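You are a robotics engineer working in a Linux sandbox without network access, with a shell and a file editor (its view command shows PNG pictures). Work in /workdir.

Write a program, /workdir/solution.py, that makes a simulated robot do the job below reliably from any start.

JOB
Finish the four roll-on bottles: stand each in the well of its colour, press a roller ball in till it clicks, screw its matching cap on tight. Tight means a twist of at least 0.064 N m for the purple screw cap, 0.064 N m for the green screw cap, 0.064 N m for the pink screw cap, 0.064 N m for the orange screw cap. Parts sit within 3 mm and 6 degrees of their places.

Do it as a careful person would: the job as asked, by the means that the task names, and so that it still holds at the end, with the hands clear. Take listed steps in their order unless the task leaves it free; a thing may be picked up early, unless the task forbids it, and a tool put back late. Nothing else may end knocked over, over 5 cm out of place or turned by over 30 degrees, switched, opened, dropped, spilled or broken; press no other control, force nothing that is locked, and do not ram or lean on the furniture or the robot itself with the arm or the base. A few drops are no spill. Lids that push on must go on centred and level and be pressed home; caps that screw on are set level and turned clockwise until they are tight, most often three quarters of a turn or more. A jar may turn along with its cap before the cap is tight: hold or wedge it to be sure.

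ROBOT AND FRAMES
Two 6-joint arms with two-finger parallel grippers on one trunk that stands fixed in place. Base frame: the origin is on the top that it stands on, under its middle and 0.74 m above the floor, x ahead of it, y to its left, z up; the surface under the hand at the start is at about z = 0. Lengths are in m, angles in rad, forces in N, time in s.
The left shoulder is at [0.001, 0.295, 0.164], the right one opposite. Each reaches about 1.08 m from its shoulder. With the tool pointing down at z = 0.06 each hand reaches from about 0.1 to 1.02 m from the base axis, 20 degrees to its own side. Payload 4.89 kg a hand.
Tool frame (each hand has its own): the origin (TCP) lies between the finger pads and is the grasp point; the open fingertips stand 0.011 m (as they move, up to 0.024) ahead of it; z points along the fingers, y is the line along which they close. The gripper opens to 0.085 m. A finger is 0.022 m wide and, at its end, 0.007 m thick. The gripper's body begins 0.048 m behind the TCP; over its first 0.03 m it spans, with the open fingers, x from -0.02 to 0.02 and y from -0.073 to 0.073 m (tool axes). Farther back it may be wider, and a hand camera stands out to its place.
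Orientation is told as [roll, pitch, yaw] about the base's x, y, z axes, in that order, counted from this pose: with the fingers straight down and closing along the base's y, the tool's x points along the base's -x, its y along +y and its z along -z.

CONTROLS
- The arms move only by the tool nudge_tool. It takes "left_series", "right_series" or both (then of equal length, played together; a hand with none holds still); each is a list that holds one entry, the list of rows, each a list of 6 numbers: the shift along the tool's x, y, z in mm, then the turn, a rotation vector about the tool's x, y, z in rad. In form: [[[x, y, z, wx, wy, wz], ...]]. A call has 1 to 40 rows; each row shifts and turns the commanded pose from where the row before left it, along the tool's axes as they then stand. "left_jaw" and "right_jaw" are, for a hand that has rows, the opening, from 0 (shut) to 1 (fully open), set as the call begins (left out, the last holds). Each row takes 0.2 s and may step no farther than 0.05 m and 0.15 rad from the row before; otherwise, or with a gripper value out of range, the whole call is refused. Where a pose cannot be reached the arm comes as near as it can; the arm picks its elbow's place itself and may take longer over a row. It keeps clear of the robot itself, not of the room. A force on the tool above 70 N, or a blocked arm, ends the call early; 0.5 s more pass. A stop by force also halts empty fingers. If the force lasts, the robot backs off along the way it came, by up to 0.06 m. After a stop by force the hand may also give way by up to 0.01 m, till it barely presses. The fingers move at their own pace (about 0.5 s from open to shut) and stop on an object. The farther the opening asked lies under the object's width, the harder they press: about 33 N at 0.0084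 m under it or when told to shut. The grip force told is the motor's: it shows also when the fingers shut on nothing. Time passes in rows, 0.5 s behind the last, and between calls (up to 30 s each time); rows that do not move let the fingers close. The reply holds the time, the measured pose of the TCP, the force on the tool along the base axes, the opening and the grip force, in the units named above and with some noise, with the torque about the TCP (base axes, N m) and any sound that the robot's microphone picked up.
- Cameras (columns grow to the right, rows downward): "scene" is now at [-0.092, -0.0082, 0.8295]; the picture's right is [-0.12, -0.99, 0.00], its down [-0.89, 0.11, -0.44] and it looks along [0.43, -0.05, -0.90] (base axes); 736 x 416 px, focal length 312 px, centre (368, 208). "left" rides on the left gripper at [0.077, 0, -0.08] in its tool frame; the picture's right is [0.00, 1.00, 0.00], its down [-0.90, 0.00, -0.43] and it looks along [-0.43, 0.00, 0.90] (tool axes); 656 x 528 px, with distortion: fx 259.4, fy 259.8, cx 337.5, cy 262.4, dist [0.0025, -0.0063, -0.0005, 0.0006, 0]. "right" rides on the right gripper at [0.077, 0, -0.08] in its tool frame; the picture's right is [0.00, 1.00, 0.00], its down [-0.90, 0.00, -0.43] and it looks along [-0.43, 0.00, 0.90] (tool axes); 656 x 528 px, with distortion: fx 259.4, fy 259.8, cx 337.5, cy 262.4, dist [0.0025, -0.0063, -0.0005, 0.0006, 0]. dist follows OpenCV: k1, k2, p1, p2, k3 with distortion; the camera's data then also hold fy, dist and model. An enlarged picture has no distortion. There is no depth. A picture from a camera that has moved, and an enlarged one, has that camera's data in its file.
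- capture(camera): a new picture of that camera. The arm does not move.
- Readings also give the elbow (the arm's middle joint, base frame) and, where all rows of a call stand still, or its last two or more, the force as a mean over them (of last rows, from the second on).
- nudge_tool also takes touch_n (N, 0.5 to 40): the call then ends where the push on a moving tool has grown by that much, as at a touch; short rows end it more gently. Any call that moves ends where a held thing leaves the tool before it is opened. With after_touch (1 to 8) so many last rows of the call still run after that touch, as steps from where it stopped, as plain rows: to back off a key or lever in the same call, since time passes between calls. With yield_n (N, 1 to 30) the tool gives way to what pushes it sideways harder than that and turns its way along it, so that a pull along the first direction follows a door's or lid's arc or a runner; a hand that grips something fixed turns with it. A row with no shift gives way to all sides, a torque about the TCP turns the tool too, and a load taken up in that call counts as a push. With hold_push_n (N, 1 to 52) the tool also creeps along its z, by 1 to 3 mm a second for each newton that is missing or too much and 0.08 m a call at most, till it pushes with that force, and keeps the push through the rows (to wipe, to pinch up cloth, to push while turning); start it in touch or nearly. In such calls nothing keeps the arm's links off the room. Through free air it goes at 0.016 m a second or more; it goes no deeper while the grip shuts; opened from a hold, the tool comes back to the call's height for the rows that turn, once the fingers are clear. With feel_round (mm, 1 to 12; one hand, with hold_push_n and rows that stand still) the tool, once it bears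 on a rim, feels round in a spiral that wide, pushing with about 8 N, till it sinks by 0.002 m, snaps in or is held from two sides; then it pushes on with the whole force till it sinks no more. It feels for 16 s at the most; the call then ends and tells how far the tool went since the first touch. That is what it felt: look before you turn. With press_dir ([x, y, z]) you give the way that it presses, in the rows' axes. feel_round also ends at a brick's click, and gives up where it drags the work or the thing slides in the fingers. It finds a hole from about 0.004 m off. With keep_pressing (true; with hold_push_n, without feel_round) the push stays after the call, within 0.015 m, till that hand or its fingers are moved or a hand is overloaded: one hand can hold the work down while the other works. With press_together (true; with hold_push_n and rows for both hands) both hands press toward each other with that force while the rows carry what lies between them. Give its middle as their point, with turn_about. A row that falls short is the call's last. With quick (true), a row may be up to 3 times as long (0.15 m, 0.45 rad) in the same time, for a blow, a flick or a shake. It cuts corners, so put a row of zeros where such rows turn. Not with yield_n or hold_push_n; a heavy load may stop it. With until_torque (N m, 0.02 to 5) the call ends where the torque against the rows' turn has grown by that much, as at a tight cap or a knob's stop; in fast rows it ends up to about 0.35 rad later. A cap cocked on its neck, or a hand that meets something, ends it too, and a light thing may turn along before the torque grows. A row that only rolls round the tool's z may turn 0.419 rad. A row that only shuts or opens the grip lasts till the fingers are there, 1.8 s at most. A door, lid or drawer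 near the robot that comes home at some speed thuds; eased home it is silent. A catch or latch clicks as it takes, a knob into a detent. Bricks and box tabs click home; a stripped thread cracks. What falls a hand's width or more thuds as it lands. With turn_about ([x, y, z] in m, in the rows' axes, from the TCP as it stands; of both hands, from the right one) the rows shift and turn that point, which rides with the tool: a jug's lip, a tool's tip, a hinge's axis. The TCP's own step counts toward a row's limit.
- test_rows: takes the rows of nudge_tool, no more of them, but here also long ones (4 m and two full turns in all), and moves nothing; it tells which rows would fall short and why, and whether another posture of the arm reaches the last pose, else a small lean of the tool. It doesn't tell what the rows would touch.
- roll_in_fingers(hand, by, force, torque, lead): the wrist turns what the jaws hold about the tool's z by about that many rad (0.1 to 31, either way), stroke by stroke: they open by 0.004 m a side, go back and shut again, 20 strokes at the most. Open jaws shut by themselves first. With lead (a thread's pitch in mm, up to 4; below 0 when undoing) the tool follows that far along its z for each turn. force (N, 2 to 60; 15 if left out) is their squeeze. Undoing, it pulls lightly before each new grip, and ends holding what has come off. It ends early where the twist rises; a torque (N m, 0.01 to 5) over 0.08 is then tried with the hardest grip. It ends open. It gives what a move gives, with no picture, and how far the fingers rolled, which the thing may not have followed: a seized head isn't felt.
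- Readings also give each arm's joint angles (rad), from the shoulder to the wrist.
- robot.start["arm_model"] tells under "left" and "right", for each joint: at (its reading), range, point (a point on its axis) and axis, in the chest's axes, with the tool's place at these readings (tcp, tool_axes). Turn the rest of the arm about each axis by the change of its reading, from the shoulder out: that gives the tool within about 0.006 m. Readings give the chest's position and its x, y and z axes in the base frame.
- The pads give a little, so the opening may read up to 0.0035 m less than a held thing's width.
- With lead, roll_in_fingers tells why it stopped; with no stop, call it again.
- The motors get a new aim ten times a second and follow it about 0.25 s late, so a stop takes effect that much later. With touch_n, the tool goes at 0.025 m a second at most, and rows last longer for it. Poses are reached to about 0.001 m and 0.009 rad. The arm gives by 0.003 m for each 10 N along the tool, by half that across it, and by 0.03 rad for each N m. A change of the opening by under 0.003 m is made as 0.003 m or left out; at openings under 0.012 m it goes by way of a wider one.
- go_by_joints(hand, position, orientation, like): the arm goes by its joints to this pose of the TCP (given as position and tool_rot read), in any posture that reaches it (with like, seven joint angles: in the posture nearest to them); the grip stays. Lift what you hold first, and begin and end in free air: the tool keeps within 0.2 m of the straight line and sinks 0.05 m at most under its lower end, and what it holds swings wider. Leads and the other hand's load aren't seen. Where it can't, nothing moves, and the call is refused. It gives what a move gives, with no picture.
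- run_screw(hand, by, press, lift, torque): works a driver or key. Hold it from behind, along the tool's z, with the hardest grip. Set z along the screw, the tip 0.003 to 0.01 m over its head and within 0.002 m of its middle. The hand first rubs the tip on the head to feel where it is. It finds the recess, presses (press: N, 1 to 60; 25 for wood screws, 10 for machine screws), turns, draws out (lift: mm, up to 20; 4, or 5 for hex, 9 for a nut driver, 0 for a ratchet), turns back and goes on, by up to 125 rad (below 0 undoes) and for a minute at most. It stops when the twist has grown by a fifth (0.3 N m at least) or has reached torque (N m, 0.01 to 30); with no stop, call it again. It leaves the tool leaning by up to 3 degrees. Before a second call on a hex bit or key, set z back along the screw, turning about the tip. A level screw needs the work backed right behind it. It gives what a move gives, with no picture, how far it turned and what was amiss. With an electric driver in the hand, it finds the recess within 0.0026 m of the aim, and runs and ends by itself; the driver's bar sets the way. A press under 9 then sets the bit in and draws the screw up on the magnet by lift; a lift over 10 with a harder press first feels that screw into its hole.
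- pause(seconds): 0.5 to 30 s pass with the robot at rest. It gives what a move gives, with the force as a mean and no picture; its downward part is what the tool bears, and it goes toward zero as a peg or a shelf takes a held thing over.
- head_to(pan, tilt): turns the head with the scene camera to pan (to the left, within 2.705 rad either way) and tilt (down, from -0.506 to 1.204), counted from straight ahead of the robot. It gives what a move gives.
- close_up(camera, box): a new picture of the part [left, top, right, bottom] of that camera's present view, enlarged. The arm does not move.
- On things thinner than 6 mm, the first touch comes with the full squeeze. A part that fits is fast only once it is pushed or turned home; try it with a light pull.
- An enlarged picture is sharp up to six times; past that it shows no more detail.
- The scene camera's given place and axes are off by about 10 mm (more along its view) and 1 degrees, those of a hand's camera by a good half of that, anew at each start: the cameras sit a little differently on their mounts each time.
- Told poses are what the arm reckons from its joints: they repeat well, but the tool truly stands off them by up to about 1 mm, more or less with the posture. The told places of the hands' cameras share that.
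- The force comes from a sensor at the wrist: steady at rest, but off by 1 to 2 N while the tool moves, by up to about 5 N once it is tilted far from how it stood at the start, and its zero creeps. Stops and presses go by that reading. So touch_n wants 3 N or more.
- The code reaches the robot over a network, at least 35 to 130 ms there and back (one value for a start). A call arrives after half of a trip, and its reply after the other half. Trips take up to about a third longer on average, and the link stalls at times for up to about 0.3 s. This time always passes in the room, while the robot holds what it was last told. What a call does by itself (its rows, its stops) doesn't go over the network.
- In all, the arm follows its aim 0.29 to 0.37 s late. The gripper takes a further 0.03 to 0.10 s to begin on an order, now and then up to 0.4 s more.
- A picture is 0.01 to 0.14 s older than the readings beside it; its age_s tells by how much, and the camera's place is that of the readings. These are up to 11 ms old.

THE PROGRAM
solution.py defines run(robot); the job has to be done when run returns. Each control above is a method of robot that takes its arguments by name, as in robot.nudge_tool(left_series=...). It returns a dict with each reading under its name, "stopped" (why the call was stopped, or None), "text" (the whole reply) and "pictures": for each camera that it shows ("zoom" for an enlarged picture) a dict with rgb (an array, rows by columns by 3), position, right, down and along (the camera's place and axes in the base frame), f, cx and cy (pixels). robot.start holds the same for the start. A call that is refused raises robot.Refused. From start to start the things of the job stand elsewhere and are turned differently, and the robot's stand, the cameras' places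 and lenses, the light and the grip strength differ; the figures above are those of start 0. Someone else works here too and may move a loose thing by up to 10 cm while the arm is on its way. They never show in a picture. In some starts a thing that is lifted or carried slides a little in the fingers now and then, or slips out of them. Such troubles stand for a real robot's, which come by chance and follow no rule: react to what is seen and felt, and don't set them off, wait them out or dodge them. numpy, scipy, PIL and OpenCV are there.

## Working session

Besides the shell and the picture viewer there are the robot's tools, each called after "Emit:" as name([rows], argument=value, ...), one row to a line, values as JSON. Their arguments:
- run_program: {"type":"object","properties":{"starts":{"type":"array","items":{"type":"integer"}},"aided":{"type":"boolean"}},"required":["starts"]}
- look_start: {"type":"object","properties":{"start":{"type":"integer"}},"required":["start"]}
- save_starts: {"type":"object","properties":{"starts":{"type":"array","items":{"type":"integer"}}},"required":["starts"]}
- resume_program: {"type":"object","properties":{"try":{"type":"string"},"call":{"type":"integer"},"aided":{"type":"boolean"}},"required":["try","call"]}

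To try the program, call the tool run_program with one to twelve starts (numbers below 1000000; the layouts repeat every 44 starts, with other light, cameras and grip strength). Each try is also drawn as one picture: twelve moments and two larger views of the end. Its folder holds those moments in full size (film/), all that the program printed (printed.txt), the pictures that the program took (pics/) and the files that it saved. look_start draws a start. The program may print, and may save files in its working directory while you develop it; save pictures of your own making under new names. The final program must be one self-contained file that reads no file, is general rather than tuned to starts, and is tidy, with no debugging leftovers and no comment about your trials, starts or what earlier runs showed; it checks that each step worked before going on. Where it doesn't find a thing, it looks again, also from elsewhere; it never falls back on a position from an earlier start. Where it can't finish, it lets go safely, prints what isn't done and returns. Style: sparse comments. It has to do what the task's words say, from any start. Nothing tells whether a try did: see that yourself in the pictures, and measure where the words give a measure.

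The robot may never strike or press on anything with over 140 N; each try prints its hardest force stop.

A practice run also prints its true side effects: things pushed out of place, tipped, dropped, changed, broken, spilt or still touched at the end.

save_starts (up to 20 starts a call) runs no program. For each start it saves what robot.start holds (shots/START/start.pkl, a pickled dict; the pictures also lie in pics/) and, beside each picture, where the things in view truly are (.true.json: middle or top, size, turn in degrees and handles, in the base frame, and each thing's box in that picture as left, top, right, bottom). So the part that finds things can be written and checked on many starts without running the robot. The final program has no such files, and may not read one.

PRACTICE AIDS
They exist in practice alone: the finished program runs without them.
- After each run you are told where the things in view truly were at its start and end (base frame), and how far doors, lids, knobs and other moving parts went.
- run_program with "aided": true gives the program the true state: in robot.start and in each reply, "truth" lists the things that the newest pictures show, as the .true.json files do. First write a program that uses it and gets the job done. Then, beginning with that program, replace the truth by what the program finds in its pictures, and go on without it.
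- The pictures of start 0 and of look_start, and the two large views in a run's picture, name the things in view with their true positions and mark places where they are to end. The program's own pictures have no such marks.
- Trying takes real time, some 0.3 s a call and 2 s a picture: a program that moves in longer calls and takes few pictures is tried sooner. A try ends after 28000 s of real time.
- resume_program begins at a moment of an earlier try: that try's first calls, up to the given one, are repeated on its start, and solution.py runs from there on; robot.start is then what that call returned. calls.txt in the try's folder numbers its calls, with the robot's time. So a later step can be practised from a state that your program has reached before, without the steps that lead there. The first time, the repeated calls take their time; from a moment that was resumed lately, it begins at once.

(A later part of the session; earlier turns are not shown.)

Emit:
resume_program(try="runs/014_start0", call=130, aided=true)

```text
start 0: the program ran to its end; ended at 285 s after 49 calls; force stops 0; side effects: ro lavender cap is still touched; picture: runs/016_start0/film.png
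truly, at the start (base frame, m): lavender oil bottle middle [0.419, 0.008, 0.048], turned 155.0 degrees; mint oil bottle middle [0.16, 0.242, 0.048], turned -170.0 degrees; rose oil bottle middle [0.189, 0.057, 0.048], turned -145.0 degrees; orange oil bottle middle [0.183, 0.112, 0.048], turned 33.0 degrees; roller ball middle [0.424, -0.173, 0.031], turned -75.0 degrees; purple screw cap middle [0.322, -0.36, 0.024], turned -87.0 degrees; roller ball middle [0.436, -0.216, 0.031], turned -75.0 degrees; green screw cap middle [0.248, -0.125, 0.024], turned 116.0 degrees; roller ball middle [0.447, -0.26, 0.031], turned -75.0 degrees; pink screw cap middle [0.413, -0.298, 0.024], turned -82.0 degrees; roller ball middle [0.459, -0.303, 0.031], turned -75.0 degrees; orange screw cap middle [0.366, -0.037, 0.024], turned 137.0 degrees; roll-on bottle leaflet middle [0.576, 0.033, 0.133], turned -72.0 degrees; capping block middle [0.294, -0.034, 0.03], turned -75.0 degrees; grey work board middle [0.313, -0.029, 0.014], turned -75.0 degrees
truly, at the end (base frame, m): lavender oil bottle middle [0.273, 0.047, 0.06], turned -162.0 degrees; mint oil bottle middle [0.161, 0.242, 0.048], turned -170.0 degrees; rose oil bottle middle [0.189, 0.057, 0.048], turned -145.0 degrees; orange oil bottle middle [0.183, 0.112, 0.048], turned 33.0 degrees; purple screw cap middle [0.273, 0.047, 0.098], turned -139.0 degrees; green screw cap middle [0.245, -0.126, 0.024], turned -161.0 degrees; pink screw cap middle [0.412, -0.301, 0.024], turned -127.0 degrees; orange screw cap middle [0.364, -0.037, 0.024], turned -176.0 degrees; capping block middle [0.294, -0.034, 0.03], turned -75.0 degrees; grey work board middle [0.313, -0.029, 0.014], turned -75.0 degrees; roll-on bottle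 leaflet middle [0.576, 0.033, 0.133], turned -72.0 degrees
opped in row 8 (right hand): the torque grew by the amount asked; the commanded pose is now the measured one
    274.4 [0.2728, 0.0476, 0.1188] [-0.002, 0.005, 0.871] [-1.9, -0.3, -0.7] [0.02, -0.26, -0.1] 0.024 33.0 ['stopped in row 8 (right hand): the torque grew by the amount asked; th'] [(0.06, -162.0), (0.098, -162.0)]
# 39 pause real 5.12 t 275.5 pics [] stopped None
    275.5 [0.2727, 0.0476, 0.1188] [-0.002, 0.006, 0.88] [-1.3, -0.29, -0.7] [0.03, -0.15, -0.13] 0.024 32.4 [] [(0.06, -162.0), (0.098, -162.0)]
# 40 nudge_tool real 5.27 t 276.4 pics [] stopped None
    276.4 [0.2728, 0.0476, 0.1188] [-0.002, 0.005, 0.917] [-0.4, -0.2, -1.0] [-0.01, -0.05, -0.12] 0.024 32.4 [] [(0.06, -162.0), (0.098, -160.0)]
# 41 nudge_tool real 6.05 t 277.4 pics [] stopped None
    277.4 [0.2728, 0.0476, 0.1189] [-0.002, 0.005, 0.958] [-0.7, -0.1, -0.6] [-0.01, -0.09, -0.1] 0.024 32.7 [] [(0.06, -162.0), (0.098, -157.0)]
# 42 nudge_tool real 4.87 t 278.3 pics [] stopped None
    278.3 [0.2728, 0.0476, 0.1189] [-0.002, 0.005, 0.995] [-1.2, -0.2, 0.2] [0.01, -0.16, -0.1] 0.024 32.7 [] [(0.06, -162.0), (0.098, -155.0)]
# 43 nudge_tool real 4.3 t 279.2 pics [] stopped None
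    279.2 [0.2728, 0.0476, 0.1189] [0.0, 0.005, 1.04] [-0.3, -1.2, -0.9] [0.17, -0.02, -0.1] 0.024 32.9 [] [(0.06, -162.0), (0.098, -153.0)]
# 44 nudge_tool real 4.74 t 280.2 pics [] stopped None
    280.2 [0.2728, 0.0476, 0.1189] [0.0, 0.005, 1.08] [-0.7, 0.7, -0.9] [-0.1, -0.12, -0.07] 0.024 33.1 [] [(0.06, -162.0), (0.098, -150.0)]
# 45 nudge_tool real 5.44 t 281.1 pics [] stopped None
    281.1 [0.2728, 0.0476, 0.1189] [0.0, 0.005, 1.117] [-0.1, 0.0, -0.8] [0.0, -0.01, -0.06] 0.024 32.8 [] [(0.06, -162.0), (0.098, -148.0)]
# 46 nudge_tool real 4.12 t 282.1 pics [] stopped None
    282.1 [0.2728, 0.0476, 0.1189] [0.0, 0.005, 1.162] [-1.5, -0.1, -0.6] [0.0, -0.21, -0.06] 0.024 33.0 [] [(0.06, -162.0), (0.098, -146.0)]
# 47 nudge_tool real 4.04 t 283.0 pics [] stopped None
    283.0 [0.2728, 0.0476, 0.119] [0.0, 0.005, 1.197] [-1.3, -0.3, -0.8] [0.03, -0.17, -0.04] 0.024 32.4 [] [(0.06, -162.0), (0.098, -144.0)]
# 48 nudge_tool real 4.59 t 283.9 pics [] stopped None
    283.9 [0.2727, 0.0477, 0.119] [0.0, 0.005, 1.241] [-1.2, -0.3, -0.8] [0.04, -0.17, -0.04] 0.024 32.8 [] [(0.06, -162.0), (0.098, -141.0)]
# 49 nudge_tool real 3.91 t 284.8 pics [] stopped None
    284.8 [0.2727, 0.0477, 0.119] [0.0, 0.005, 1.278] [-1.4, -0.1, -1.8] [-0.02, -0.21, -0.04] 0.024 32.3 [] [(0.06, -162.0), (0.098, -139.0)]
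```

```bash
cd /workdir; grep -v '^#' runs/016_start0/printed.txt | cut -c1-300
```

```text
    238.3 [0.2726, 0.0479, 0.1189] [-0.004, 0.004, 0.888] [-0.91, 0.14, -0.92] [0.0, -0.13, -0.03] 0.0236 32.8 [] [(0.06, -165.0), (0.098, -168.0)]
    239.3 [0.2726, 0.0478, 0.1189] [-0.004, 0.004, 0.928] [-0.9, -0.6, -0.6] [0.02, -0.17, -0.02] 0.0236 32.9 [] [(0.06, -162.0), (0.098, -165.0)]
    240.2 [0.2726, 0.0478, 0.1189] [-0.004, 0.004, 0.962] [-1.0, -0.2, 0.0] [0.0, -0.14, -0.13] 0.0236 32.7 [] [(0.06, -162.0), (0.098, -163.0)]
    241.1 [0.2726, 0.0478, 0.1189] [-0.004, 0.004, 1.009] [-0.8, -0.2, -0.3] [0.04, -0.13, -0.13] 0.0236 32.9 [] [(0.06, -162.0), (0.098, -161.0)]
    242.2 [0.2726, 0.0478, 0.119] [-0.003, 0.003, 1.044] [-0.8, -0.1, -0.6] [0.02, -0.13, -0.12] 0.0236 32.7 [] [(0.06, -162.0), (0.098, -159.0)]
    243.1 [0.2726, 0.0477, 0.119] [-0.003, 0.004, 1.086] [-1.3, -1.0, -0.7] [0.14, -0.18, -0.13] 0.0236 32.8 [] [(0.06, -162.0), (0.098, -156.0)]
    244.2 [0.2726, 0.0477, 0.119] [-0.004, 0.003, 1.127] [-0.9, 0.4, -1.3] [-0.06, -0.16, -0.11] 0.0236 32.5 [] [(0.06, -162.0), (0.098, -154.0)]
    245.1 [0.2726, 0.0478, 0.119] [-0.003, 0.003, 1.164] [-0.4, -0.2, -0.7] [0.02, -0.06, -0.1] 0.0236 32.6 [] [(0.06, -162.0), (0.098, -152.0)]
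    246.0 [0.2726, 0.0478, 0.119] [-0.002, 0.003, 1.208] [-0.7, -0.4, -1.2] [0.06, -0.08, -0.09] 0.0236 32.9 [] [(0.06, -162.0), (0.098, -149.0)]
    247.1 [0.2726, 0.0478, 0.1191] [-0.002, 0.003, 1.327] [-1.1, -0.2, -1.3] [0.04, -0.14, -0.05] 0.0236 32.5 [] [(0.06, -162.0), (0.098, -143.0)]
    248.0 [0.2725, 0.0478, 0.1192] [-0.002, 0.004, 1.445] [-1.2, 0.0, -0.5] [-0.02, -0.15, -0.02] 0.0236 32.6 [] [(0.06, -162.0), (0.098, -136.0)]
    249.0 [0.2725, 0.0478, 0.1192] [-0.002, 0.003, 1.566] [-0.8, -0.6, -0.8] [0.08, -0.09, -0.02] 0.0236 32.6 [] [(0.06, -162.0), (0.098, -129.0)]
    249.9 [0.2724, 0.0478, 0.1193] [-0.002, 0.004, 1.686] [-1.1, -0.1, -0.7] [-0.02, -0.14, -0.03] 0.0236 32.7 [] [(0.06, -162.0), (0.098, -122.0)]
    250.8 [0.2724, 0.0477, 0.1193] [-0.001, 0.004, 1.805] [-1.4, -0.8, -0.8] [0.09, -0.19, -0.01] 0.0236 33.2 [] [(0.06, -162.0), (0.098, -115.0)]
    251.8 [0.2725, 0.0475, 0.1193] [-0.002, 0.004, 1.927] [-1.2, -0.3, -1.5] [0.01, -0.13, -0.03] 0.0236 33.2 [] [(0.06, -162.0), (0.098, -108.0)]
    252.7 [0.2725, 0.0478, 0.1193] [0.0, 0.007, 2.052] [-1.3, -0.5, 2.3] [0.03, -0.09, -0.02] 0.0236 32.9 [] [(0.06, -162.0), (0.099, -101.0)]
    253.6 [0.2724, 0.0477, 0.1194] [0.0, 0.007, 2.168] [-1.0, -0.6, 2.1] [-0.01, -0.06, -0.03] 0.0236 32.9 [] [(0.06, -162.0), (0.099, -94.0)]
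    254.6 [0.2724, 0.0477, 0.1194] [0.0, 0.005, 2.287] [-1.5, -0.2, 1.7] [-0.06, -0.13, -0.02] 0.0236 33.0 [] [(0.06, -162.0), (0.099, -88.0)]
    255.5 [0.2724, 0.0476, 0.1195] [0.0, 0.005, 2.409] [-2.0, -0.4, 2.2] [-0.02, -0.19, -0.01] 0.0236 33.1 [] [(0.06, -162.0), (0.099, -81.0)]
    256.5 [0.2724, 0.0476, 0.1194] [0.0, 0.005, 2.291] [-0.8, -0.5, 1.7] [0.02, -0.08, 0.01] 0.0236 32.9 [] [(0.06, -162.0), (0.099, -87.0)]
    257.4 [0.2724, 0.0476, 0.1194] [-0.002, 0.005, 2.173] [-1.0, -0.1, 1.9] [-0.02, -0.1, 0.02] 0.0236 33.1 [] [(0.059, -163.0), (0.099, -94.0)]
    258.3 [0.2724, 0.0477, 0.1193] [-0.002, 0.005, 2.049] [-1.0, -0.3, 1.2] [-0.01, -0.13, -0.01] 0.0236 32.7 [] [(0.059, -163.0), (0.099, -101.0)]
    259.3 [0.2725, 0.0477, 0.1193] [-0.002, 0.006, 1.929] [-1.5, -0.8, 1.3] [0.08, -0.19, 0.0] 0.0236 32.9 [] [(0.059, -163.0), (0.098, -108.0)]
    260.2 [0.2725, 0.0476, 0.1193] [-0.002, 0.005, 1.808] [-0.7, -0.5, -0.8] [0.07, -0.14, 0.01] 0.0236 33.7 [] [(0.06, -168.0), (0.098, -115.0)]
    261.1 [0.2725, 0.0476, 0.1192] [-0.002, 0.005, 1.688] [-1.1, 0.3, -1.1] [-0.05, -0.17, 0.01] 0.0236 32.8 [] [(0.06, -168.0), (0.098, -122.0)]
    262.1 [0.2725, 0.0476, 0.1192] [-0.003, 0.003, 1.569] [-0.6, 0.0, -1.0] [-0.02, -0.13, 0.0] 0.0236 32.7 [] [(0.06, -168.0), (0.098, -129.0)]
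    263.0 [0.2726, 0.0476, 0.1191] [-0.003, 0.003, 1.451] [-1.1, 0.5, -0.7] [-0.07, -0.17, -0.01] 0.0236 32.9 [] [(0.06, -168.0), (0.098, -136.0)]
    263.9 [0.2726, 0.0476, 0.1191] [-0.004, 0.004, 1.393] [-1.0, -0.2, -1.2] [0.01, -0.18, 0.01] 0.0236 32.2 [] [(0.06, -168.0), (0.098, -139.0)]
    264.9 [0.2726, 0.0476, 0.119] [-0.004, 0.004, 1.327] [0.2, 0.1, -0.8] [-0.01, 0.0, 0.0] 0.0236 33.0 [] [(0.06, -168.0), (0.098, -143.0)]
    265.8 [0.2726, 0.0476, 0.119] [-0.003, 0.003, 1.271] [-1.1, 0.1, -1.1] [-0.03, -0.18, 0.02] 0.0236 32.9 [] [(0.06, -168.0), (0.098, -146.0)]
    266.8 [0.2726, 0.0476, 0.119] [-0.003, 0.004, 1.21] [-0.9, -0.1, -0.9] [-0.01, -0.13, 0.06] 0.0236 32.7 [] [(0.06, -168.0), (0.098, -149.0)]
    267.7 [0.2727, 0.0476, 0.119] [-0.003, 0.003, 1.148] [-1.5, 0.0, -0.8] [-0.03, -0.23, 0.06] 0.0236 32.6 [] [(0.06, -168.0), (0.098, -153.0)]
    268.6 [0.2727, 0.0476, 0.1189] [-0.003, 0.003, 1.094] [-0.3, -0.2, -0.7] [0.01, -0.08, 0.07] 0.0236 32.8 [] [(0.06, -168.0), (0.098, -156.0)]
    269.6 [0.2727, 0.0476, 0.1189] [-0.004, 0.004, 1.031] [-0.8, -1.0, -0.7] [0.13, -0.15, 0.06] 0.0236 32.6 [] [(0.06, -168.0), (0.098, -160.0)]
    270.5 [0.2727, 0.0476, 0.1189] [-0.003, 0.003, 0.972] [-0.1, -0.7, -1.0] [0.07, -0.06, 0.11] 0.0236 33.1 [] [(0.06, -168.0), (0.098, -163.0)]
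    272.2 [0.2724, 0.0478, 0.1196] [0.002, 0.005, 2.47] [-1.1, -0.7, -1.0] [0.12, -0.12, -0.02] 0.0236 32.9 [] [(0.06, -162.0), (0.099, -77.0)]
    274.4 [0.2728, 0.0476, 0.1188] [-0.002, 0.005, 0.871] [-1.9, -0.3, -0.7] [0.02, -0.26, -0.1] 0.024 33.0 ['stopped in row 8 (right hand): the torque grew by the amount asked; th'] [(0.06, -162.0), (0.098, -162.0)]
    275.5 [0.2727, 0.0476, 0.1188] [-0.002, 0.006, 0.88] [-1.3, -0.29, -0.7] [0.03, -0.15, -0.13] 0.024 32.4 [] [(0.06, -162.0), (0.098, -162.0)]
    276.4 [0.2728, 0.0476, 0.1188] [-0.002, 0.005, 0.917] [-0.4, -0.2, -1.0] [-0.01, -0.05, -0.12] 0.024 32.4 [] [(0.06, -162.0), (0.098, -160.0)]
    277.4 [0.2728, 0.0476, 0.1189] [-0.002, 0.005, 0.958] [-0.7, -0.1, -0.6] [-0.01, -0.09, -0.1] 0.024 32.7 [] [(0.06, -162.0), (0.098, -157.0)]
    278.3 [0.2728, 0.0476, 0.1189] [-0.002, 0.005, 0.995] [-1.2, -0.2, 0.2] [0.01, -0.16, -0.1] 0.024 32.7 [] [(0.06, -162.0), (0.098, -155.0)]
    279.2 [0.2728, 0.0476, 0.1189] [0.0, 0.005, 1.04] [-0.3, -1.2, -0.9] [0.17, -0.02, -0.1] 0.024 32.9 [] [(0.06, -162.0), (0.098, -153.0)]
    280.2 [0.2728, 0.0476, 0.1189] [0.0, 0.005, 1.08] [-0.7, 0.7, -0.9] [-0.1, -0.12, -0.07] 0.024 33.1 [] [(0.06, -162.0), (0.098, -150.0)]
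    281.1 [0.2728, 0.0476, 0.1189] [0.0, 0.005, 1.117] [-0.1, 0.0, -0.8] [0.0, -0.01, -0.06] 0.024 32.8 [] [(0.06, -162.0), (0.098, -148.0)]
    282.1 [0.2728, 0.0476, 0.1189] [0.0, 0.005, 1.162] [-1.5, -0.1, -0.6] [0.0, -0.21, -0.06] 0.024 33.0 [] [(0.06, -162.0), (0.098, -146.0)]
    283.0 [0.2728, 0.0476, 0.119] [0.0, 0.005, 1.197] [-1.3, -0.3, -0.8] [0.03, -0.17, -0.04] 0.024 32.4 [] [(0.06, -162.0), (0.098, -144.0)]
    283.9 [0.2727, 0.0477, 0.119] [0.0, 0.005, 1.241] [-1.2, -0.3, -0.8] [0.04, -0.17, -0.04] 0.024 32.8 [] [(0.06, -162.0), (0.098, -141.0)]
    284.8 [0.2727, 0.0477, 0.119] [0.0, 0.005, 1.278] [-1.4, -0.1, -1.8] [-0.02, -0.21, -0.04] 0.024 32.3 [] [(0.06, -162.0), (0.098, -139.0)]
```

```bash
cd /workdir; grep -i -A6 'row' runs/010_start0/printed.txt | grep -v '^#\|^left\|^right' | cut -c1-500 | head -12; grep -a -m1 "'text'" runs/009_start0/printed.txt | cut -c1-1500; cat > solution.py <<'EOF'
import time, pickle
def run(robot):
    t=time.time(); print('begin',t)
    log=[]
    for box in ([245,110,490,290],[120,80,368,300],[368,80,616,300],[0,0,736,416]):
        o=robot.close_up(camera='scene',box=box); z=o['pictures']['zoom']; print(z['rgb'].shape,z['f'],z['cx'],z['cy'],time.time()-t); log.append((z,o.get('truth')))
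    robot.pause(seconds=10); print(time.time()-t)
    o=robot.test_rows(left_series=[[[0,0,-20,0,0,0],[0,-30,0,0,0,0]]]); print(o)
    o=robot.test_rows(left_series=[[[0,0,-20,0,0,0],[560,0,0,0,0,0],[0,30,0,0,0,0]]]); print(o)
    o=robot.close_up(camera='scene',box=[245,110,490,290]); log.append((o['pictures']['zoom'],o.get('truth')))
    pickle.dump(log,open('scene.pkl','wb'))
    print('end',time.time())
EOF
```

```text
   err mm [ 0.1 25.9 39.2] rot [0.0014 0.0011 0.0057] F [-0.7, -4.7, 0.3] T [0.4, -0.06, -0.21] w 0.0404 0.1
   SAY ['t: 96.7', 'the right forearm leant on something, up to 54 N', 'hardest press of base, trunk or arm so far: 49 N', 'stops so far: 1', 'stopped in row 18 (right hand): the arm was blocked (forearm on something outside); the commanded pose is now the measured one']
   err mm [-0.3  0.3 -0.1] rot [0.0015 0.0004 0.005 ] F [-0.3, -4.7, 0.4] T [0.41, -0.06, -0.18] w 0.0404 0.0
   F [-0.7, -4.7, 0.7] w 0.0236 33.1
--
   err mm [ 0.2  0.2 25.1] rot [-0.0005  0.0019  0.001 ] F [-1.2, -0.6, 0.0] T [0.03, -0.14, 0.0] w 0.0 21.8
   at [0.2727, 0.0474, 0.1335] ['hardest press of base, trunk or arm so far: 49 N', 'stops so far: 1', "stopped in row 19 (right hand): the force on the tool changed by as much as was asked; the commanded pose now lies on the row's line, as far along as the tool got"] ['stopped', 'text', 't', 'chest position', 'chest axes', 'head pan, tilt', 'hardest press of base, trunk or arm so far', 'stops so far', 'stopped in row 19 (right hand)', 'truth', 'pictures']
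   SAY ['t: 124.1', 'hardest press of base, trunk or arm so far: 49 N', 'stops so far: 1']
[0.2727, 0.0474, 0.1336] [0.0, 0.002, -0.045] [-1.1, -0.2, 0.7] [0.03, -0.15, -0.01] 0.0
   SAY ['t: 125.5', 'hardest press of base, trunk or arm so far: 49 N', 'stops so far: 1']
{'stopped': None, 'text': 'right hand would fall short: row 2, 3 (row 2: the arm would meet the other arm; short by 0.174 m and 0.0 rad; no clear posture reaches the last pose from here)', 'right hand would fall short': 'row 2, 3 (row 2: the arm would meet the other arm; short by 0.174 m and 0.0 rad; no clear posture reaches the last pose from here)', 'truth': [{'name': 'lavender oil bottle', 'centre': [0.273, 0.048, 0.06], 'size': [0.025, 0.025, 0.071], 'yaw': -165.0, 'tilt': 0, 'foot_top_z': [0.024, 0.095]}, {'name': 'mint oil bottle', 'centre': [0.161, 0.242, 0.048], 'size': [0.025, 0.025, 0.071], 'yaw': -170.0, 'tilt': 0, 'foot_top_z': [0.012, 0.083]}, {'name': 'rose oil bottle', 'centre': [0.189, 0.057, 0.048], 'size': [0.025, 0.025, 0.071], 'yaw': -145.0, 'tilt': 0, 'foot_top_z': [0.012, 0.083]}, {'name': 'orange oil bottle', 'centre': [0.183, 0.112, 0.048], 'size': [0.025, 0.025, 0.071], 'yaw': 33.0, 'tilt': 0, 'foot_top_z': [0.012, 0.083]}, {'name': 'roller ball', 'centre': [0.273, 0.048, 0.098], 'size': [0.016, 0.016, 0.024], 'yaw': -76.0, 'tilt': 0, 'foot_top_z': [0.086, 0.11]}, {'name': 'purple screw cap', 'centre': [0.319, -0.361, 0.024], 'size': [0.024, 0.024, 0.031], 'yaw': -165.0, 'tilt': 90, 'foot_top_z': [0.009, 0.039]}, {'name': 'roller ball', 'centre': [0.436, -0.216, 0.031], 'size': [0.016, 0.016, 0.024], 'yaw': -75.0, 'tilt': 0, 'foot_top_z': [0.019, 0.043]}, {'name': 'green screw cap', 'centre': [0.245, -0.126, 0.024], 'size': [0.024, 0.024, 0.031], 'yaw
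```

Emit:
run_program(starts=[1,2,3,4,5,6,7,8,9,10,11,12], aided=true)

```text
start 1: the program ran to its end; ended at 11 s after 8 calls; force stops 0; side effects: none; picture: runs/017_start1/film.png
truly, at the start (base frame, m): lavender oil bottle middle [0.228, 0.389, 0.013], turned 161.0 degrees; mint oil bottle middle [0.377, -0.019, 0.048], turned 79.0 degrees; rose oil bottle middle [0.382, 0.389, 0.013], turned 180.0 degrees; orange oil bottle middle [0.125, 0.192, 0.013], turned 33.0 degrees; roller ball middle [0.369, -0.188, 0.031], turned -94.0 degrees; purple screw cap middle [0.176, -0.218, 0.024], turned 48.0 degrees; roller ball middle [0.366, -0.233, 0.031], turned -94.0 degrees; green screw cap middle [0.367, -0.426, 0.012], turned 78.0 degrees; roller ball middle [0.363, -0.278, 0.031], turned -94.0 degrees; pink screw cap middle [0.284, -0.198, 0.024], turned 16.0 degrees; roller ball middle [0.359, -0.322, 0.031], turned -94.0 degrees; orange screw cap middle [0.415, -0.11, 0.024], turned 36.0 degrees; roll-on bottle leaflet middle [0.576, -0.065, 0.133], turned -90.0 degrees; capping block middle [0.291, -0.014, 0.03], turned -94.0 degrees; grey work board middle [0.311, -0.016, 0.014], turned -94.0 degrees
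truly, at the end (base frame, m): lavender oil bottle middle [0.228, 0.389, 0.013], turned 161.0 degrees; mint oil bottle middle [0.377, -0.019, 0.048], turned 79.0 degrees; rose oil bottle middle [0.382, 0.389, 0.013], turned 180.0 degrees; orange oil bottle middle [0.125, 0.192, 0.013], turned 33.0 degrees; roller ball middle [0.369, -0.188, 0.031], turned -94.0 degrees; purple screw cap middle [0.176, -0.218, 0.024], turned 48.0 degrees; roller ball middle [0.366, -0.233, 0.031], turned -94.0 degrees; green screw cap middle [0.367, -0.426, 0.012], turned 78.0 degrees; roller ball middle [0.363, -0.278, 0.031], turned -94.0 degrees; pink screw cap middle [0.284, -0.198, 0.024], turned 16.0 degrees; roller ball middle [0.359, -0.322, 0.031], turned -94.0 degrees; orange screw cap middle [0.415, -0.11, 0.024], turned 36.0 degrees; roll-on bottle leaflet middle [0.576, -0.065, 0.133], turned -90.0 degrees; capping block middle [0.291, -0.014, 0.03], turned -94.0 degrees; grey work board middle [0.311, -0.016, 0.014], turned -94.0 degrees
ame': 'grey work board', 'centre': [0.311, -0.016, 0.014], 'size': [0.7, 0.27, 0.028], 'yaw': -94.0, 'tilt': 0, 'foot_top_z': [0.0, 0.028]}], 'pictures': {}}
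{'stopped': None, 'text': 'every row is in reach', 'every row is in reach': '', 'truth': [{'name': 'lavender oil bottle', 'centre': [0.228, 0.389, 0.013], 'size': [0.025, 0.025, 0.071], 'yaw': 161.0, 'tilt': 90, 'foot_top_z': [0.0, 0.025]}, {'name': 'mint oil bottle', 'centre': [0.377, -0.019, 0.048], 'size': [0.025, 0.025, 0.071], 'yaw': 79.0, 'tilt': 0, 'foot_top_z': [0.012, 0.083]}, {'name': 'rose oil bottle', 'centre': [0.382, 0.389, 0.013], 'size': [0.025, 0.025, 0.071], 'yaw': 180.0, 'tilt': 90, 'foot_top_z': [0.0, 0.025]}, {'name': 'orange oil bottle', 'centre': [0.125, 0.192, 0.013], 'size': [0.025, 0.025, 0.071], 'yaw': 33.0, 'tilt': 90, 'foot_top_z': [0.0, 0.025]}, {'name': 'roller ball', 'centre': [0.369, -0.188, 0.031], 'size': [0.016, 0.016, 0.024], 'yaw': -94.0, 'tilt': 0, 'foot_top_z': [0.019, 0.043]}, {'name': 'purple screw cap', 'centre': [0.176, -0.218, 0.024], 'size': [0.024, 0.024, 0.031], 'yaw': 48.0, 'tilt': 90, 'foot_top_z': [0.008, 0.04]}, {'name': 'roller ball', 'centre': [0.366, -0.233, 0.031], 'size': [0.016, 0.016, 0.024], 'yaw': -94.0, 'tilt': 0, 'foot_top_z': [0.019, 0.043]}, {'name': 'green screw cap', 'centre': [0.367, -0.426, 0.012], 'size': [0.024, 0.024, 0.031], 'yaw': 78.0, 'tilt': 90, 'foot_top_z': [-0.004, 0.028]}, {'name': 'roller ball', 'centre': [0.363, -0.278, 0.031], 'size': [0.016, 0.016, 0.024], 'yaw': -94.0, 'tilt': 0, 'foot_top_z': [0.019, 0.043]}, {'name': 'pink screw cap', 'centre': [0.284, -0.198, 0.024], 'size': [0.024, 0.024, 0.031], 'yaw': 16.0, 'tilt': 90, 'foot_top_z': [0.008, 0.04]}, {'name': 'roller ball', 'centre': [0.359, -0.322, 0.031], 'size': [0.016, 0.016, 0.024], 'yaw': -94.0, 'tilt': 0, 'foot_top_z': [0.019, 0.043]}, {'name': 'orange screw cap', 'centre': [0.415, -0.11, 0.024], 'size': [0.024, 0.024, 0.031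], 'yaw': 36.0, 'tilt': 90, 'foot_top_z': [0.007, 0.041]}, {'name': 'roll-on bottle leaflet', 'centre': [0.576, -0.065, 0.133], 'size': [0.42, 0.193, 0.265], 'yaw': -90.0, 'tilt': 0, 'foot_top_z': [0.0, 0.265]}, {'name': 'capping block', 'centre': [0.291, -0.014, 0.03], 'size': [0.244, 0.084, 0.036], 'yaw': -94.0, 'tilt': 0, 'foot_top_z': [0.012, 0.048]}, {'name': 'grey work board', 'centre': [0.311, -0.016, 0.014], 'size': [0.7, 0.27, 0.028], 'yaw': -94.0, 'tilt': 0, 'foot_top_z': [0.0, 0.028]}], 'pictures': {}}
end 1798982198.9619148

start 2: the program ran to its end; ended at 11 s after 8 calls; force stops 0; side effects: none; picture: runs/017_start2/film.png
truly, at the start (base frame, m): lavender oil bottle middle [0.291, 0.34, 0.048], turned -126.0 degrees; mint oil bottle middle [0.126, 0.115, 0.048], turned -73.0 degrees; rose oil bottle middle [0.329, 0.448, 0.013], turned -23.0 degrees; orange oil bottle middle [0.32, 0.138, 0.048], turned 146.0 degrees; roller ball middle [0.249, -0.113, 0.031], turned -102.0 degrees; purple screw cap middle [0.297, -0.058, 0.024], turned 31.0 degrees; roller ball middle [0.239, -0.157, 0.031], turned -102.0 degrees; green screw cap middle [0.073, -0.088, 0.024], turned 16.0 degrees; roller ball middle [0.229, -0.201, 0.031], turned -102.0 degrees; pink screw cap middle [0.283, -0.004, 0.024], turned 25.0 degrees; roller ball middle [0.22, -0.245, 0.031], turned -102.0 degrees; orange screw cap middle [0.017, -0.242, 0.024], turned 31.0 degrees; roll-on bottle leaflet middle [0.463, -0.042, 0.133], turned -100.0 degrees; capping block middle [0.197, 0.07, 0.03], turned -102.0 degrees; grey work board middle [0.217, 0.065, 0.014], turned -102.0 degrees
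truly, at the end (base frame, m): lavender oil bottle middle [0.291, 0.34, 0.048], turned -126.0 degrees; mint oil bottle middle [0.126, 0.115, 0.048], turned -73.0 degrees; rose oil bottle middle [0.329, 0.448, 0.013], turned -23.0 degrees; orange oil bottle middle [0.32, 0.138, 0.048], turned 146.0 degrees; roller ball middle [0.249, -0.113, 0.031], turned -102.0 degrees; purple screw cap middle [0.297, -0.058, 0.024], turned 31.0 degrees; roller ball middle [0.239, -0.157, 0.031], turned -102.0 degrees; green screw cap middle [0.073, -0.088, 0.024], turned 16.0 degrees; roller ball middle [0.229, -0.201, 0.031], turned -102.0 degrees; pink screw cap middle [0.283, -0.004, 0.024], turned 25.0 degrees; roller ball middle [0.22, -0.245, 0.031], turned -102.0 degrees; orange screw cap middle [0.017, -0.242, 0.024], turned 31.0 degrees; roll-on bottle leaflet middle [0.463, -0.042, 0.133], turned -100.0 degrees; capping block middle [0.197, 0.07, 0.03], turned -102.0 degrees; grey work board middle [0.217, 0.065, 0.014], turned -102.0 degrees
 would fall short': "row 2, 3 (row 2: the arm would meet the robot's body; short by 0.216 m and 0.0 rad; no clear posture reaches the last pose from here; it does with the tool turned by [0.524, 0.0, 0.0] rad about the base axes)", 'truth': [{'name': 'lavender oil bottle', 'centre': [0.291, 0.34, 0.048], 'size': [0.025, 0.025, 0.071], 'yaw': -126.0, 'tilt': 0, 'foot_top_z': [0.012, 0.083]}, {'name': 'mint oil bottle', 'centre': [0.126, 0.115, 0.048], 'size': [0.025, 0.025, 0.071], 'yaw': -73.0, 'tilt': 0, 'foot_top_z': [0.012, 0.083]}, {'name': 'rose oil bottle', 'centre': [0.329, 0.448, 0.013], 'size': [0.025, 0.025, 0.071], 'yaw': -23.0, 'tilt': 90, 'foot_top_z': [0.0, 0.025]}, {'name': 'orange oil bottle', 'centre': [0.32, 0.138,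 0.048], 'size': [0.025, 0.025, 0.071], 'yaw': 146.0, 'tilt': 0, 'foot_top_z': [0.012, 0.083]}, {'name': 'roller ball', 'centre': [0.249, -0.113, 0.031], 'size': [0.016, 0.016, 0.024], 'yaw': -102.0, 'tilt': 0, 'foot_top_z': [0.019, 0.043]}, {'name': 'purple screw cap', 'centre': [0.297, -0.058, 0.024], 'size': [0.024, 0.024, 0.031], 'yaw': 31.0, 'tilt': 90, 'foot_top_z': [0.01, 0.039]}, {'name': 'roller ball', 'centre': [0.239, -0.157, 0.031], 'size': [0.016, 0.016, 0.024], 'yaw': -102.0, 'tilt': 0, 'foot_top_z': [0.019, 0.043]}, {'name': 'green screw cap', 'centre': [0.073, -0.088, 0.024], 'size': [0.024, 0.024, 0.031], 'yaw': 16.0, 'tilt': 90, 'foot_top_z': [0.007, 0.041]}, {'name': 'roller ball', 'centre': [0.229, -0.201, 0.031], 'size': [0.016, 0.016, 0.024], 'yaw': -102.0, 'tilt': 0, 'foot_top_z': [0.019, 0.043]}, {'name': 'pink screw cap', 'centre': [0.283, -0.004, 0.024], 'size': [0.024, 0.024, 0.031], 'yaw': 25.0, 'tilt': 90, 'foot_top_z': [0.007, 0.041]}, {'name': 'roller ball', 'centre': [0.22, -0.245, 0.031], 'size': [0.016, 0.016, 0.024], 'yaw': -102.0, 'tilt': 0, 'foot_top_z': [0.019, 0.043]}, {'name': 'orange screw cap', 'centre': [0.017, -0.242, 0.024], 'size': [0.024, 0.024, 0.031], 'yaw': 31.0, 'tilt': 90, 'foot_top_z': [0.009, 0.038]}, {'name': 'roll-on bottle leaflet', 'centre': [0.463, -0.042, 0.133], 'size': [0.42, 0.193, 0.265], 'yaw': -100.0, 'tilt': 0, 'foot_top_z': [0.0, 0.265]}, {'name': 'capping block', 'centre': [0.197, 0.07, 0.03], 'size': [0.244, 0.084, 0.036], 'yaw': -102.0, 'tilt': 0, 'foot_top_z': [0.012, 0.048]}, {'name': 'grey work board', 'centre': [0.217, 0.065, 0.014], 'size': [0.7, 0.27, 0.028], 'yaw': -102.0, 'tilt': 0, 'foot_top_z': [0.0, 0.028]}], 'pictures': {}}
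end 1798982225.0836425

start 3: the program ran to its end; ended at 11 s after 8 calls; force stops 0; side effects: none; picture: runs/017_start3/film.png
truly, at the start (base frame, m): lavender oil bottle middle [0.306, 0.125, 0.048], turned -20.0 degrees; mint oil bottle middle [0.203, 0.068, 0.048], turned 92.0 degrees; rose oil bottle middle [0.486, 0.193, 0.048], turned 39.0 degrees; orange oil bottle middle [0.442, -0.055, 0.048], turned 43.0 degrees; roller ball middle [0.364, -0.278, 0.031], turned -97.0 degrees; purple screw cap middle [0.384, -0.443, 0.024], turned -162.0 degrees; roller ball middle [0.358, -0.322, 0.031], turned -97.0 degrees; green screw cap middle [0.43, 0.008, 0.024], turned 171.0 degrees; roller ball middle [0.353, -0.367, 0.031], turned -97.0 degrees; pink screw cap middle [0.239, -0.324, 0.024], turned -119.0 degrees; roller ball middle [0.347, -0.412, 0.031], turned -97.0 degrees; orange screw cap middle [0.3, -0.502, 0.012], turned 130.0 degrees; roll-on bottle leaflet middle [0.58, -0.163, 0.133], turned -98.0 degrees; capping block middle [0.295, -0.1, 0.03], turned -97.0 degrees; grey work board middle [0.315, -0.103, 0.014], turned -97.0 degrees
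truly, at the end (base frame, m): lavender oil bottle middle [0.306, 0.125, 0.048], turned -20.0 degrees; mint oil bottle middle [0.203, 0.068, 0.048], turned 92.0 degrees; rose oil bottle middle [0.486, 0.193, 0.048], turned 39.0 degrees; orange oil bottle middle [0.442, -0.055, 0.048], turned 43.0 degrees; roller ball middle [0.364, -0.278, 0.031], turned -97.0 degrees; purple screw cap middle [0.384, -0.443, 0.024], turned -162.0 degrees; roller ball middle [0.358, -0.322, 0.031], turned -97.0 degrees; green screw cap middle [0.43, 0.008, 0.024], turned 171.0 degrees; roller ball middle [0.353, -0.367, 0.031], turned -97.0 degrees; pink screw cap middle [0.239, -0.324, 0.024], turned -119.0 degrees; roller ball middle [0.347, -0.412, 0.031], turned -97.0 degrees; orange screw cap middle [0.3, -0.502, 0.012], turned 130.0 degrees; roll-on bottle leaflet middle [0.58, -0.163, 0.133], turned -98.0 degrees; capping block middle [0.295, -0.1, 0.03], turned -97.0 degrees; grey work board middle [0.315, -0.103, 0.014], turned -97.0 degrees
ould fall short': "row 2, 3 (row 2: the arm would meet the robot's body; short by 0.131 m and 0.0 rad; no clear posture reaches the last pose from here; it does with the tool turned by [-0.367, -0.367, 0.0] rad about the base axes)", 'truth': [{'name': 'lavender oil bottle', 'centre': [0.306, 0.125, 0.048], 'size': [0.025, 0.025, 0.071], 'yaw': -20.0, 'tilt': 0, 'foot_top_z': [0.012, 0.083]}, {'name': 'mint oil bottle', 'centre': [0.203, 0.068, 0.048], 'size': [0.025, 0.025, 0.071], 'yaw': 92.0, 'tilt': 0, 'foot_top_z': [0.012, 0.083]}, {'name': 'rose oil bottle', 'centre': [0.486, 0.193, 0.048], 'size': [0.025, 0.025, 0.071], 'yaw': 39.0, 'tilt': 0, 'foot_top_z': [0.012, 0.083]}, {'name': 'orange oil bottle', 'centre': [0.442, -0.055, 0.048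], 'size': [0.025, 0.025, 0.071], 'yaw': 43.0, 'tilt': 0, 'foot_top_z': [0.012, 0.083]}, {'name': 'roller ball', 'centre': [0.364, -0.278, 0.031], 'size': [0.016, 0.016, 0.024], 'yaw': -97.0, 'tilt': 0, 'foot_top_z': [0.019, 0.043]}, {'name': 'purple screw cap', 'centre': [0.384, -0.443, 0.024], 'size': [0.024, 0.024, 0.031], 'yaw': -162.0, 'tilt': 90, 'foot_top_z': [0.012, 0.036]}, {'name': 'roller ball', 'centre': [0.358, -0.322, 0.031], 'size': [0.016, 0.016, 0.024], 'yaw': -97.0, 'tilt': 0, 'foot_top_z': [0.019, 0.043]}, {'name': 'green screw cap', 'centre': [0.43, 0.008, 0.024], 'size': [0.024, 0.024, 0.031], 'yaw': 171.0, 'tilt': 90, 'foot_top_z': [0.012, 0.036]}, {'name': 'roller ball', 'centre': [0.353, -0.367, 0.031], 'size': [0.016, 0.016, 0.024], 'yaw': -97.0, 'tilt': 0, 'foot_top_z': [0.019, 0.043]}, {'name': 'pink screw cap', 'centre': [0.239, -0.324, 0.024], 'size': [0.024, 0.024, 0.031], 'yaw': -119.0, 'tilt': 90, 'foot_top_z': [0.012, 0.036]}, {'name': 'roller ball', 'centre': [0.347, -0.412, 0.031], 'size': [0.016, 0.016, 0.024], 'yaw': -97.0, 'tilt': 0, 'foot_top_z': [0.019, 0.043]}, {'name': 'orange screw cap', 'centre': [0.3, -0.502, 0.012], 'size': [0.024, 0.024, 0.031], 'yaw': 130.0, 'tilt': 90, 'foot_top_z': [-0.003, 0.027]}, {'name': 'roll-on bottle leaflet', 'centre': [0.58, -0.163, 0.133], 'size': [0.42, 0.193, 0.265], 'yaw': -98.0, 'tilt': 0, 'foot_top_z': [0.0, 0.265]}, {'name': 'capping block', 'centre': [0.295, -0.1, 0.03], 'size': [0.244, 0.084, 0.036], 'yaw': -97.0, 'tilt': 0, 'foot_top_z': [0.012, 0.048]}, {'name': 'grey work board', 'centre': [0.315, -0.103, 0.014], 'size': [0.7, 0.27, 0.028], 'yaw': -97.0, 'tilt': 0, 'foot_top_z': [0.0, 0.028]}], 'pictures': {}}
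end 1798982196.9138248

start 4: the program ran to its end; ended at 11 s after 8 calls; force stops 0; side effects: none; picture: runs/017_start4/film.png
truly, at the start (base frame, m): lavender oil bottle middle [0.377, 0.094, 0.048], turned -35.0 degrees; mint oil bottle middle [0.172, 0.21, 0.048], turned -1.0 degrees; rose oil bottle middle [0.377, 0.146, 0.048], turned -142.0 degrees; orange oil bottle middle [0.428, 0.241, 0.048], turned -52.0 degrees; roller ball middle [0.328, -0.149, 0.031], turned -97.0 degrees; purple screw cap middle [0.143, -0.222, 0.024], turned -106.0 degrees; roller ball middle [0.323, -0.193, 0.031], turned -97.0 degrees; green screw cap middle [0.168, 0.13, 0.024], turned 40.0 degrees; roller ball middle [0.317, -0.238, 0.031], turned -97.0 degrees; pink screw cap middle [0.278, -0.23, 0.024], turned 76.0 degrees; roll-on bottle leaflet middle [0.55, -0.027, 0.133], turned -95.0 degrees; capping block middle [0.259, 0.029, 0.03], turned -97.0 degrees; grey work board middle [0.279, 0.026, 0.014], turned -97.0 degrees
truly, at the end (base frame, m): lavender oil bottle middle [0.377, 0.094, 0.048], turned -35.0 degrees; mint oil bottle middle [0.172, 0.21, 0.048], turned -1.0 degrees; rose oil bottle middle [0.377, 0.146, 0.048], turned -142.0 degrees; orange oil bottle middle [0.428, 0.241, 0.048], turned -52.0 degrees; roller ball middle [0.328, -0.149, 0.031], turned -97.0 degrees; purple screw cap middle [0.143, -0.222, 0.024], turned -106.0 degrees; roller ball middle [0.323, -0.193, 0.031], turned -97.0 degrees; green screw cap middle [0.168, 0.13, 0.024], turned 40.0 degrees; roller ball middle [0.317, -0.238, 0.031], turned -97.0 degrees; pink screw cap middle [0.278, -0.23, 0.024], turned 76.0 degrees; roller ball middle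 [0.312, -0.283, 0.031], turned -97.0 degrees; roll-on bottle leaflet middle [0.55, -0.027, 0.133], turned -95.0 degrees; capping block middle [0.259, 0.029, 0.03], turned -97.0 degrees; grey work board middle [0.279, 0.026, 0.014], turned -97.0 degrees
e': 'roll-on bottle leaflet', 'centre': [0.55, -0.027, 0.133], 'size': [0.42, 0.193, 0.265], 'yaw': -95.0, 'tilt': 0, 'foot_top_z': [0.0, 0.265]}, {'name': 'capping block', 'centre': [0.259, 0.029, 0.03], 'size': [0.244, 0.084, 0.036], 'yaw': -97.0, 'tilt': 0, 'foot_top_z': [0.012, 0.048]}, {'name': 'grey work board', 'centre': [0.279, 0.026, 0.014], 'size': [0.7, 0.27, 0.028], 'yaw': -97.0, 'tilt': 0, 'foot_top_z': [0.0, 0.028]}], 'pictures': {}}
{'stopped': None, 'text': 'every row is in reach', 'every row is in reach': '', 'truth': [{'name': 'lavender oil bottle', 'centre': [0.377, 0.094, 0.048], 'size': [0.025, 0.025, 0.071], 'yaw': -35.0, 'tilt': 0, 'foot_top_z': [0.012, 0.083]}, {'name': 'mint oil bottle', 'centre': [0.172, 0.21, 0.048], 'size': [0.025, 0.025, 0.071], 'yaw': -1.0, 'tilt': 0, 'foot_top_z': [0.012, 0.083]}, {'name': 'rose oil bottle', 'centre': [0.377, 0.146, 0.048], 'size': [0.025, 0.025, 0.071], 'yaw': -142.0, 'tilt': 0, 'foot_top_z': [0.012, 0.083]}, {'name': 'orange oil bottle', 'centre': [0.428, 0.241, 0.048], 'size': [0.025, 0.025, 0.071], 'yaw': -52.0, 'tilt': 0, 'foot_top_z': [0.012, 0.083]}, {'name': 'roller ball', 'centre': [0.328, -0.149, 0.031], 'size': [0.016, 0.016, 0.024], 'yaw': -97.0, 'tilt': 0, 'foot_top_z': [0.019, 0.043]}, {'name': 'purple screw cap', 'centre': [0.143, -0.222, 0.024], 'size': [0.024, 0.024, 0.031], 'yaw': -106.0, 'tilt': 90, 'foot_top_z': [0.012, 0.036]}, {'name': 'roller ball', 'centre': [0.323, -0.193, 0.031], 'size': [0.016, 0.016, 0.024], 'yaw': -97.0, 'tilt':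 0, 'foot_top_z': [0.019, 0.043]}, {'name': 'green screw cap', 'centre': [0.168, 0.13, 0.024], 'size': [0.024, 0.024, 0.031], 'yaw': 40.0, 'tilt': 90, 'foot_top_z': [0.012, 0.036]}, {'name': 'roller ball', 'centre': [0.317, -0.238, 0.031], 'size': [0.016, 0.016, 0.024], 'yaw': -97.0, 'tilt': 0, 'foot_top_z': [0.019, 0.043]}, {'name': 'pink screw cap', 'centre': [0.278, -0.23, 0.024], 'size': [0.024, 0.024, 0.031], 'yaw': 76.0, 'tilt': 90, 'foot_top_z': [0.012, 0.036]}, {'name': 'roll-on bottle leaflet', 'centre': [0.55, -0.027, 0.133], 'size': [0.42, 0.193, 0.265], 'yaw': -95.0, 'tilt': 0, 'foot_top_z': [0.0, 0.265]}, {'name': 'capping block', 'centre': [0.259, 0.029, 0.03], 'size': [0.244, 0.084, 0.036], 'yaw': -97.0, 'tilt': 0, 'foot_top_z': [0.012, 0.048]}, {'name': 'grey work board', 'centre': [0.279, 0.026, 0.014], 'size': [0.7, 0.27, 0.028], 'yaw': -97.0, 'tilt': 0, 'foot_top_z': [0.0, 0.028]}], 'pictures': {}}
end 1798982223.6439934

start 5: the program ran to its end; ended at 11 s after 8 calls; force stops 0; side effects: none; picture: runs/017_start5/film.png
truly, at the start (base frame, m): lavender oil bottle middle [0.256, 0.243, 0.048], turned 76.0 degrees; mint oil bottle middle [0.151, 0.311, 0.048], turned 163.0 degrees; rose oil bottle middle [0.331, 0.009, 0.048], turned -76.0 degrees; orange oil bottle middle [0.381, -0.021, 0.048], turned -72.0 degrees; roller ball middle [0.378, -0.17, 0.031], turned -79.0 degrees; purple screw cap middle [0.17, -0.085, 0.024], turned -163.0 degrees; roller ball middle [0.386, -0.214, 0.031], turned -79.0 degrees; green screw cap middle [0.309, -0.363, 0.024], turned 45.0 degrees; roller ball middle [0.395, -0.259, 0.031], turned -79.0 degrees; pink screw cap middle [0.115, 0.026, 0.012], turned -149.0 degrees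; roller ball middle [0.403, -0.303, 0.031], turned -79.0 degrees; orange screw cap middle [0.183, -0.201, 0.024], turned -73.0 degrees; roll-on bottle leaflet middle [0.531, 0.067, 0.133], turned -78.0 degrees
truly, at the end (base frame, m): lavender oil bottle middle [0.256, 0.243, 0.048], turned 76.0 degrees; mint oil bottle middle [0.151, 0.311, 0.048], turned 163.0 degrees; rose oil bottle middle [0.331, 0.009, 0.048], turned -76.0 degrees; orange oil bottle middle [0.381, -0.021, 0.048], turned -72.0 degrees; roller ball middle [0.378, -0.17, 0.031], turned -79.0 degrees; purple screw cap middle [0.17, -0.085, 0.024], turned -163.0 degrees; roller ball middle [0.386, -0.214, 0.031], turned -79.0 degrees; green screw cap middle [0.309, -0.363, 0.024], turned 45.0 degrees; roller ball middle [0.395, -0.259, 0.031], turned -79.0 degrees; pink screw cap middle [0.115, 0.026, 0.012], turned -149.0 degrees; roller ball middle [0.403, -0.303, 0.031], turned -79.0 degrees; orange screw cap middle [0.183, -0.201, 0.024], turned -73.0 degrees; roll-on bottle leaflet middle [0.531, 0.067, 0.133], turned -78.0 degrees
centre': [0.403, -0.303, 0.031], 'size': [0.016, 0.016, 0.024], 'yaw': -79.0, 'tilt': 0, 'foot_top_z': [0.019, 0.043]}, {'name': 'orange screw cap', 'centre': [0.183, -0.201, 0.024], 'size': [0.024, 0.024, 0.031], 'yaw': -73.0, 'tilt': 90, 'foot_top_z': [0.012, 0.036]}, {'name': 'roll-on bottle leaflet', 'centre': [0.531, 0.067, 0.133], 'size': [0.42, 0.193, 0.265], 'yaw': -78.0, 'tilt': 0, 'foot_top_z': [0.0, 0.265]}], 'pictures': {}}
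{'stopped': None, 'text': 'every row is in reach', 'every row is in reach': '', 'truth': [{'name': 'lavender oil bottle', 'centre': [0.256, 0.243, 0.048], 'size': [0.025, 0.025, 0.071], 'yaw': 76.0, 'tilt': 0, 'foot_top_z': [0.012, 0.083]}, {'name': 'mint oil bottle', 'centre': [0.151, 0.311, 0.048], 'size': [0.025, 0.025, 0.071], 'yaw': 163.0, 'tilt': 0, 'foot_top_z': [0.012, 0.083]}, {'name': 'rose oil bottle', 'centre': [0.331, 0.009, 0.048], 'size': [0.025, 0.025, 0.071], 'yaw': -76.0, 'tilt': 0, 'foot_top_z': [0.012, 0.083]}, {'name': 'orange oil bottle', 'centre': [0.381, -0.021, 0.048], 'size': [0.025, 0.025, 0.071], 'yaw': -72.0, 'tilt': 0, 'foot_top_z': [0.012, 0.083]}, {'name': 'roller ball', 'centre': [0.378, -0.17, 0.031], 'size': [0.016, 0.016, 0.024], 'yaw': -79.0, 'tilt': 0, 'foot_top_z': [0.019, 0.043]}, {'name': 'purple screw cap', 'centre': [0.17, -0.085, 0.024], 'size': [0.024, 0.024, 0.031], 'yaw': -163.0, 'tilt': 90, 'foot_top_z': [0.012, 0.036]}, {'name': 'roller ball', 'centre': [0.386, -0.214, 0.031], 'size': [0.016, 0.016, 0.024], 'yaw': -79.0, 'tilt': 0, 'foot_top_z': [0.019, 0.043]}, {'name': 'green screw cap', 'centre': [0.309, -0.363, 0.024], 'size': [0.024, 0.024, 0.031], 'yaw': 45.0, 'tilt': 90, 'foot_top_z': [0.012, 0.036]}, {'name': 'roller ball', 'centre': [0.395, -0.259, 0.031], 'size': [0.016, 0.016, 0.024], 'yaw': -79.0, 'tilt': 0, 'foot_top_z': [0.019, 0.043]}, {'name': 'pink screw cap', 'centre': [0.115, 0.026, 0.012], 'size': [0.024, 0.024, 0.031], 'yaw': -149.0, 'tilt': 90, 'foot_top_z': [-0.005, 0.029]}, {'name': 'roller ball', 'centre': [0.403, -0.303, 0.031], 'size': [0.016, 0.016, 0.024], 'yaw': -79.0, 'tilt': 0, 'foot_top_z': [0.019, 0.043]}, {'name': 'orange screw cap', 'centre': [0.183, -0.201, 0.024], 'size': [0.024, 0.024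, 0.031], 'yaw': -73.0, 'tilt': 90, 'foot_top_z': [0.012, 0.036]}, {'name': 'roll-on bottle leaflet', 'centre': [0.531, 0.067, 0.133], 'size': [0.42, 0.193, 0.265], 'yaw': -78.0, 'tilt': 0, 'foot_top_z': [0.0, 0.265]}], 'pictures': {}}
end 1798982241.4564354

start 6: the program ran to its end; ended at 11 s after 8 calls; force stops 0; side effects: none; picture: runs/017_start6/film.png
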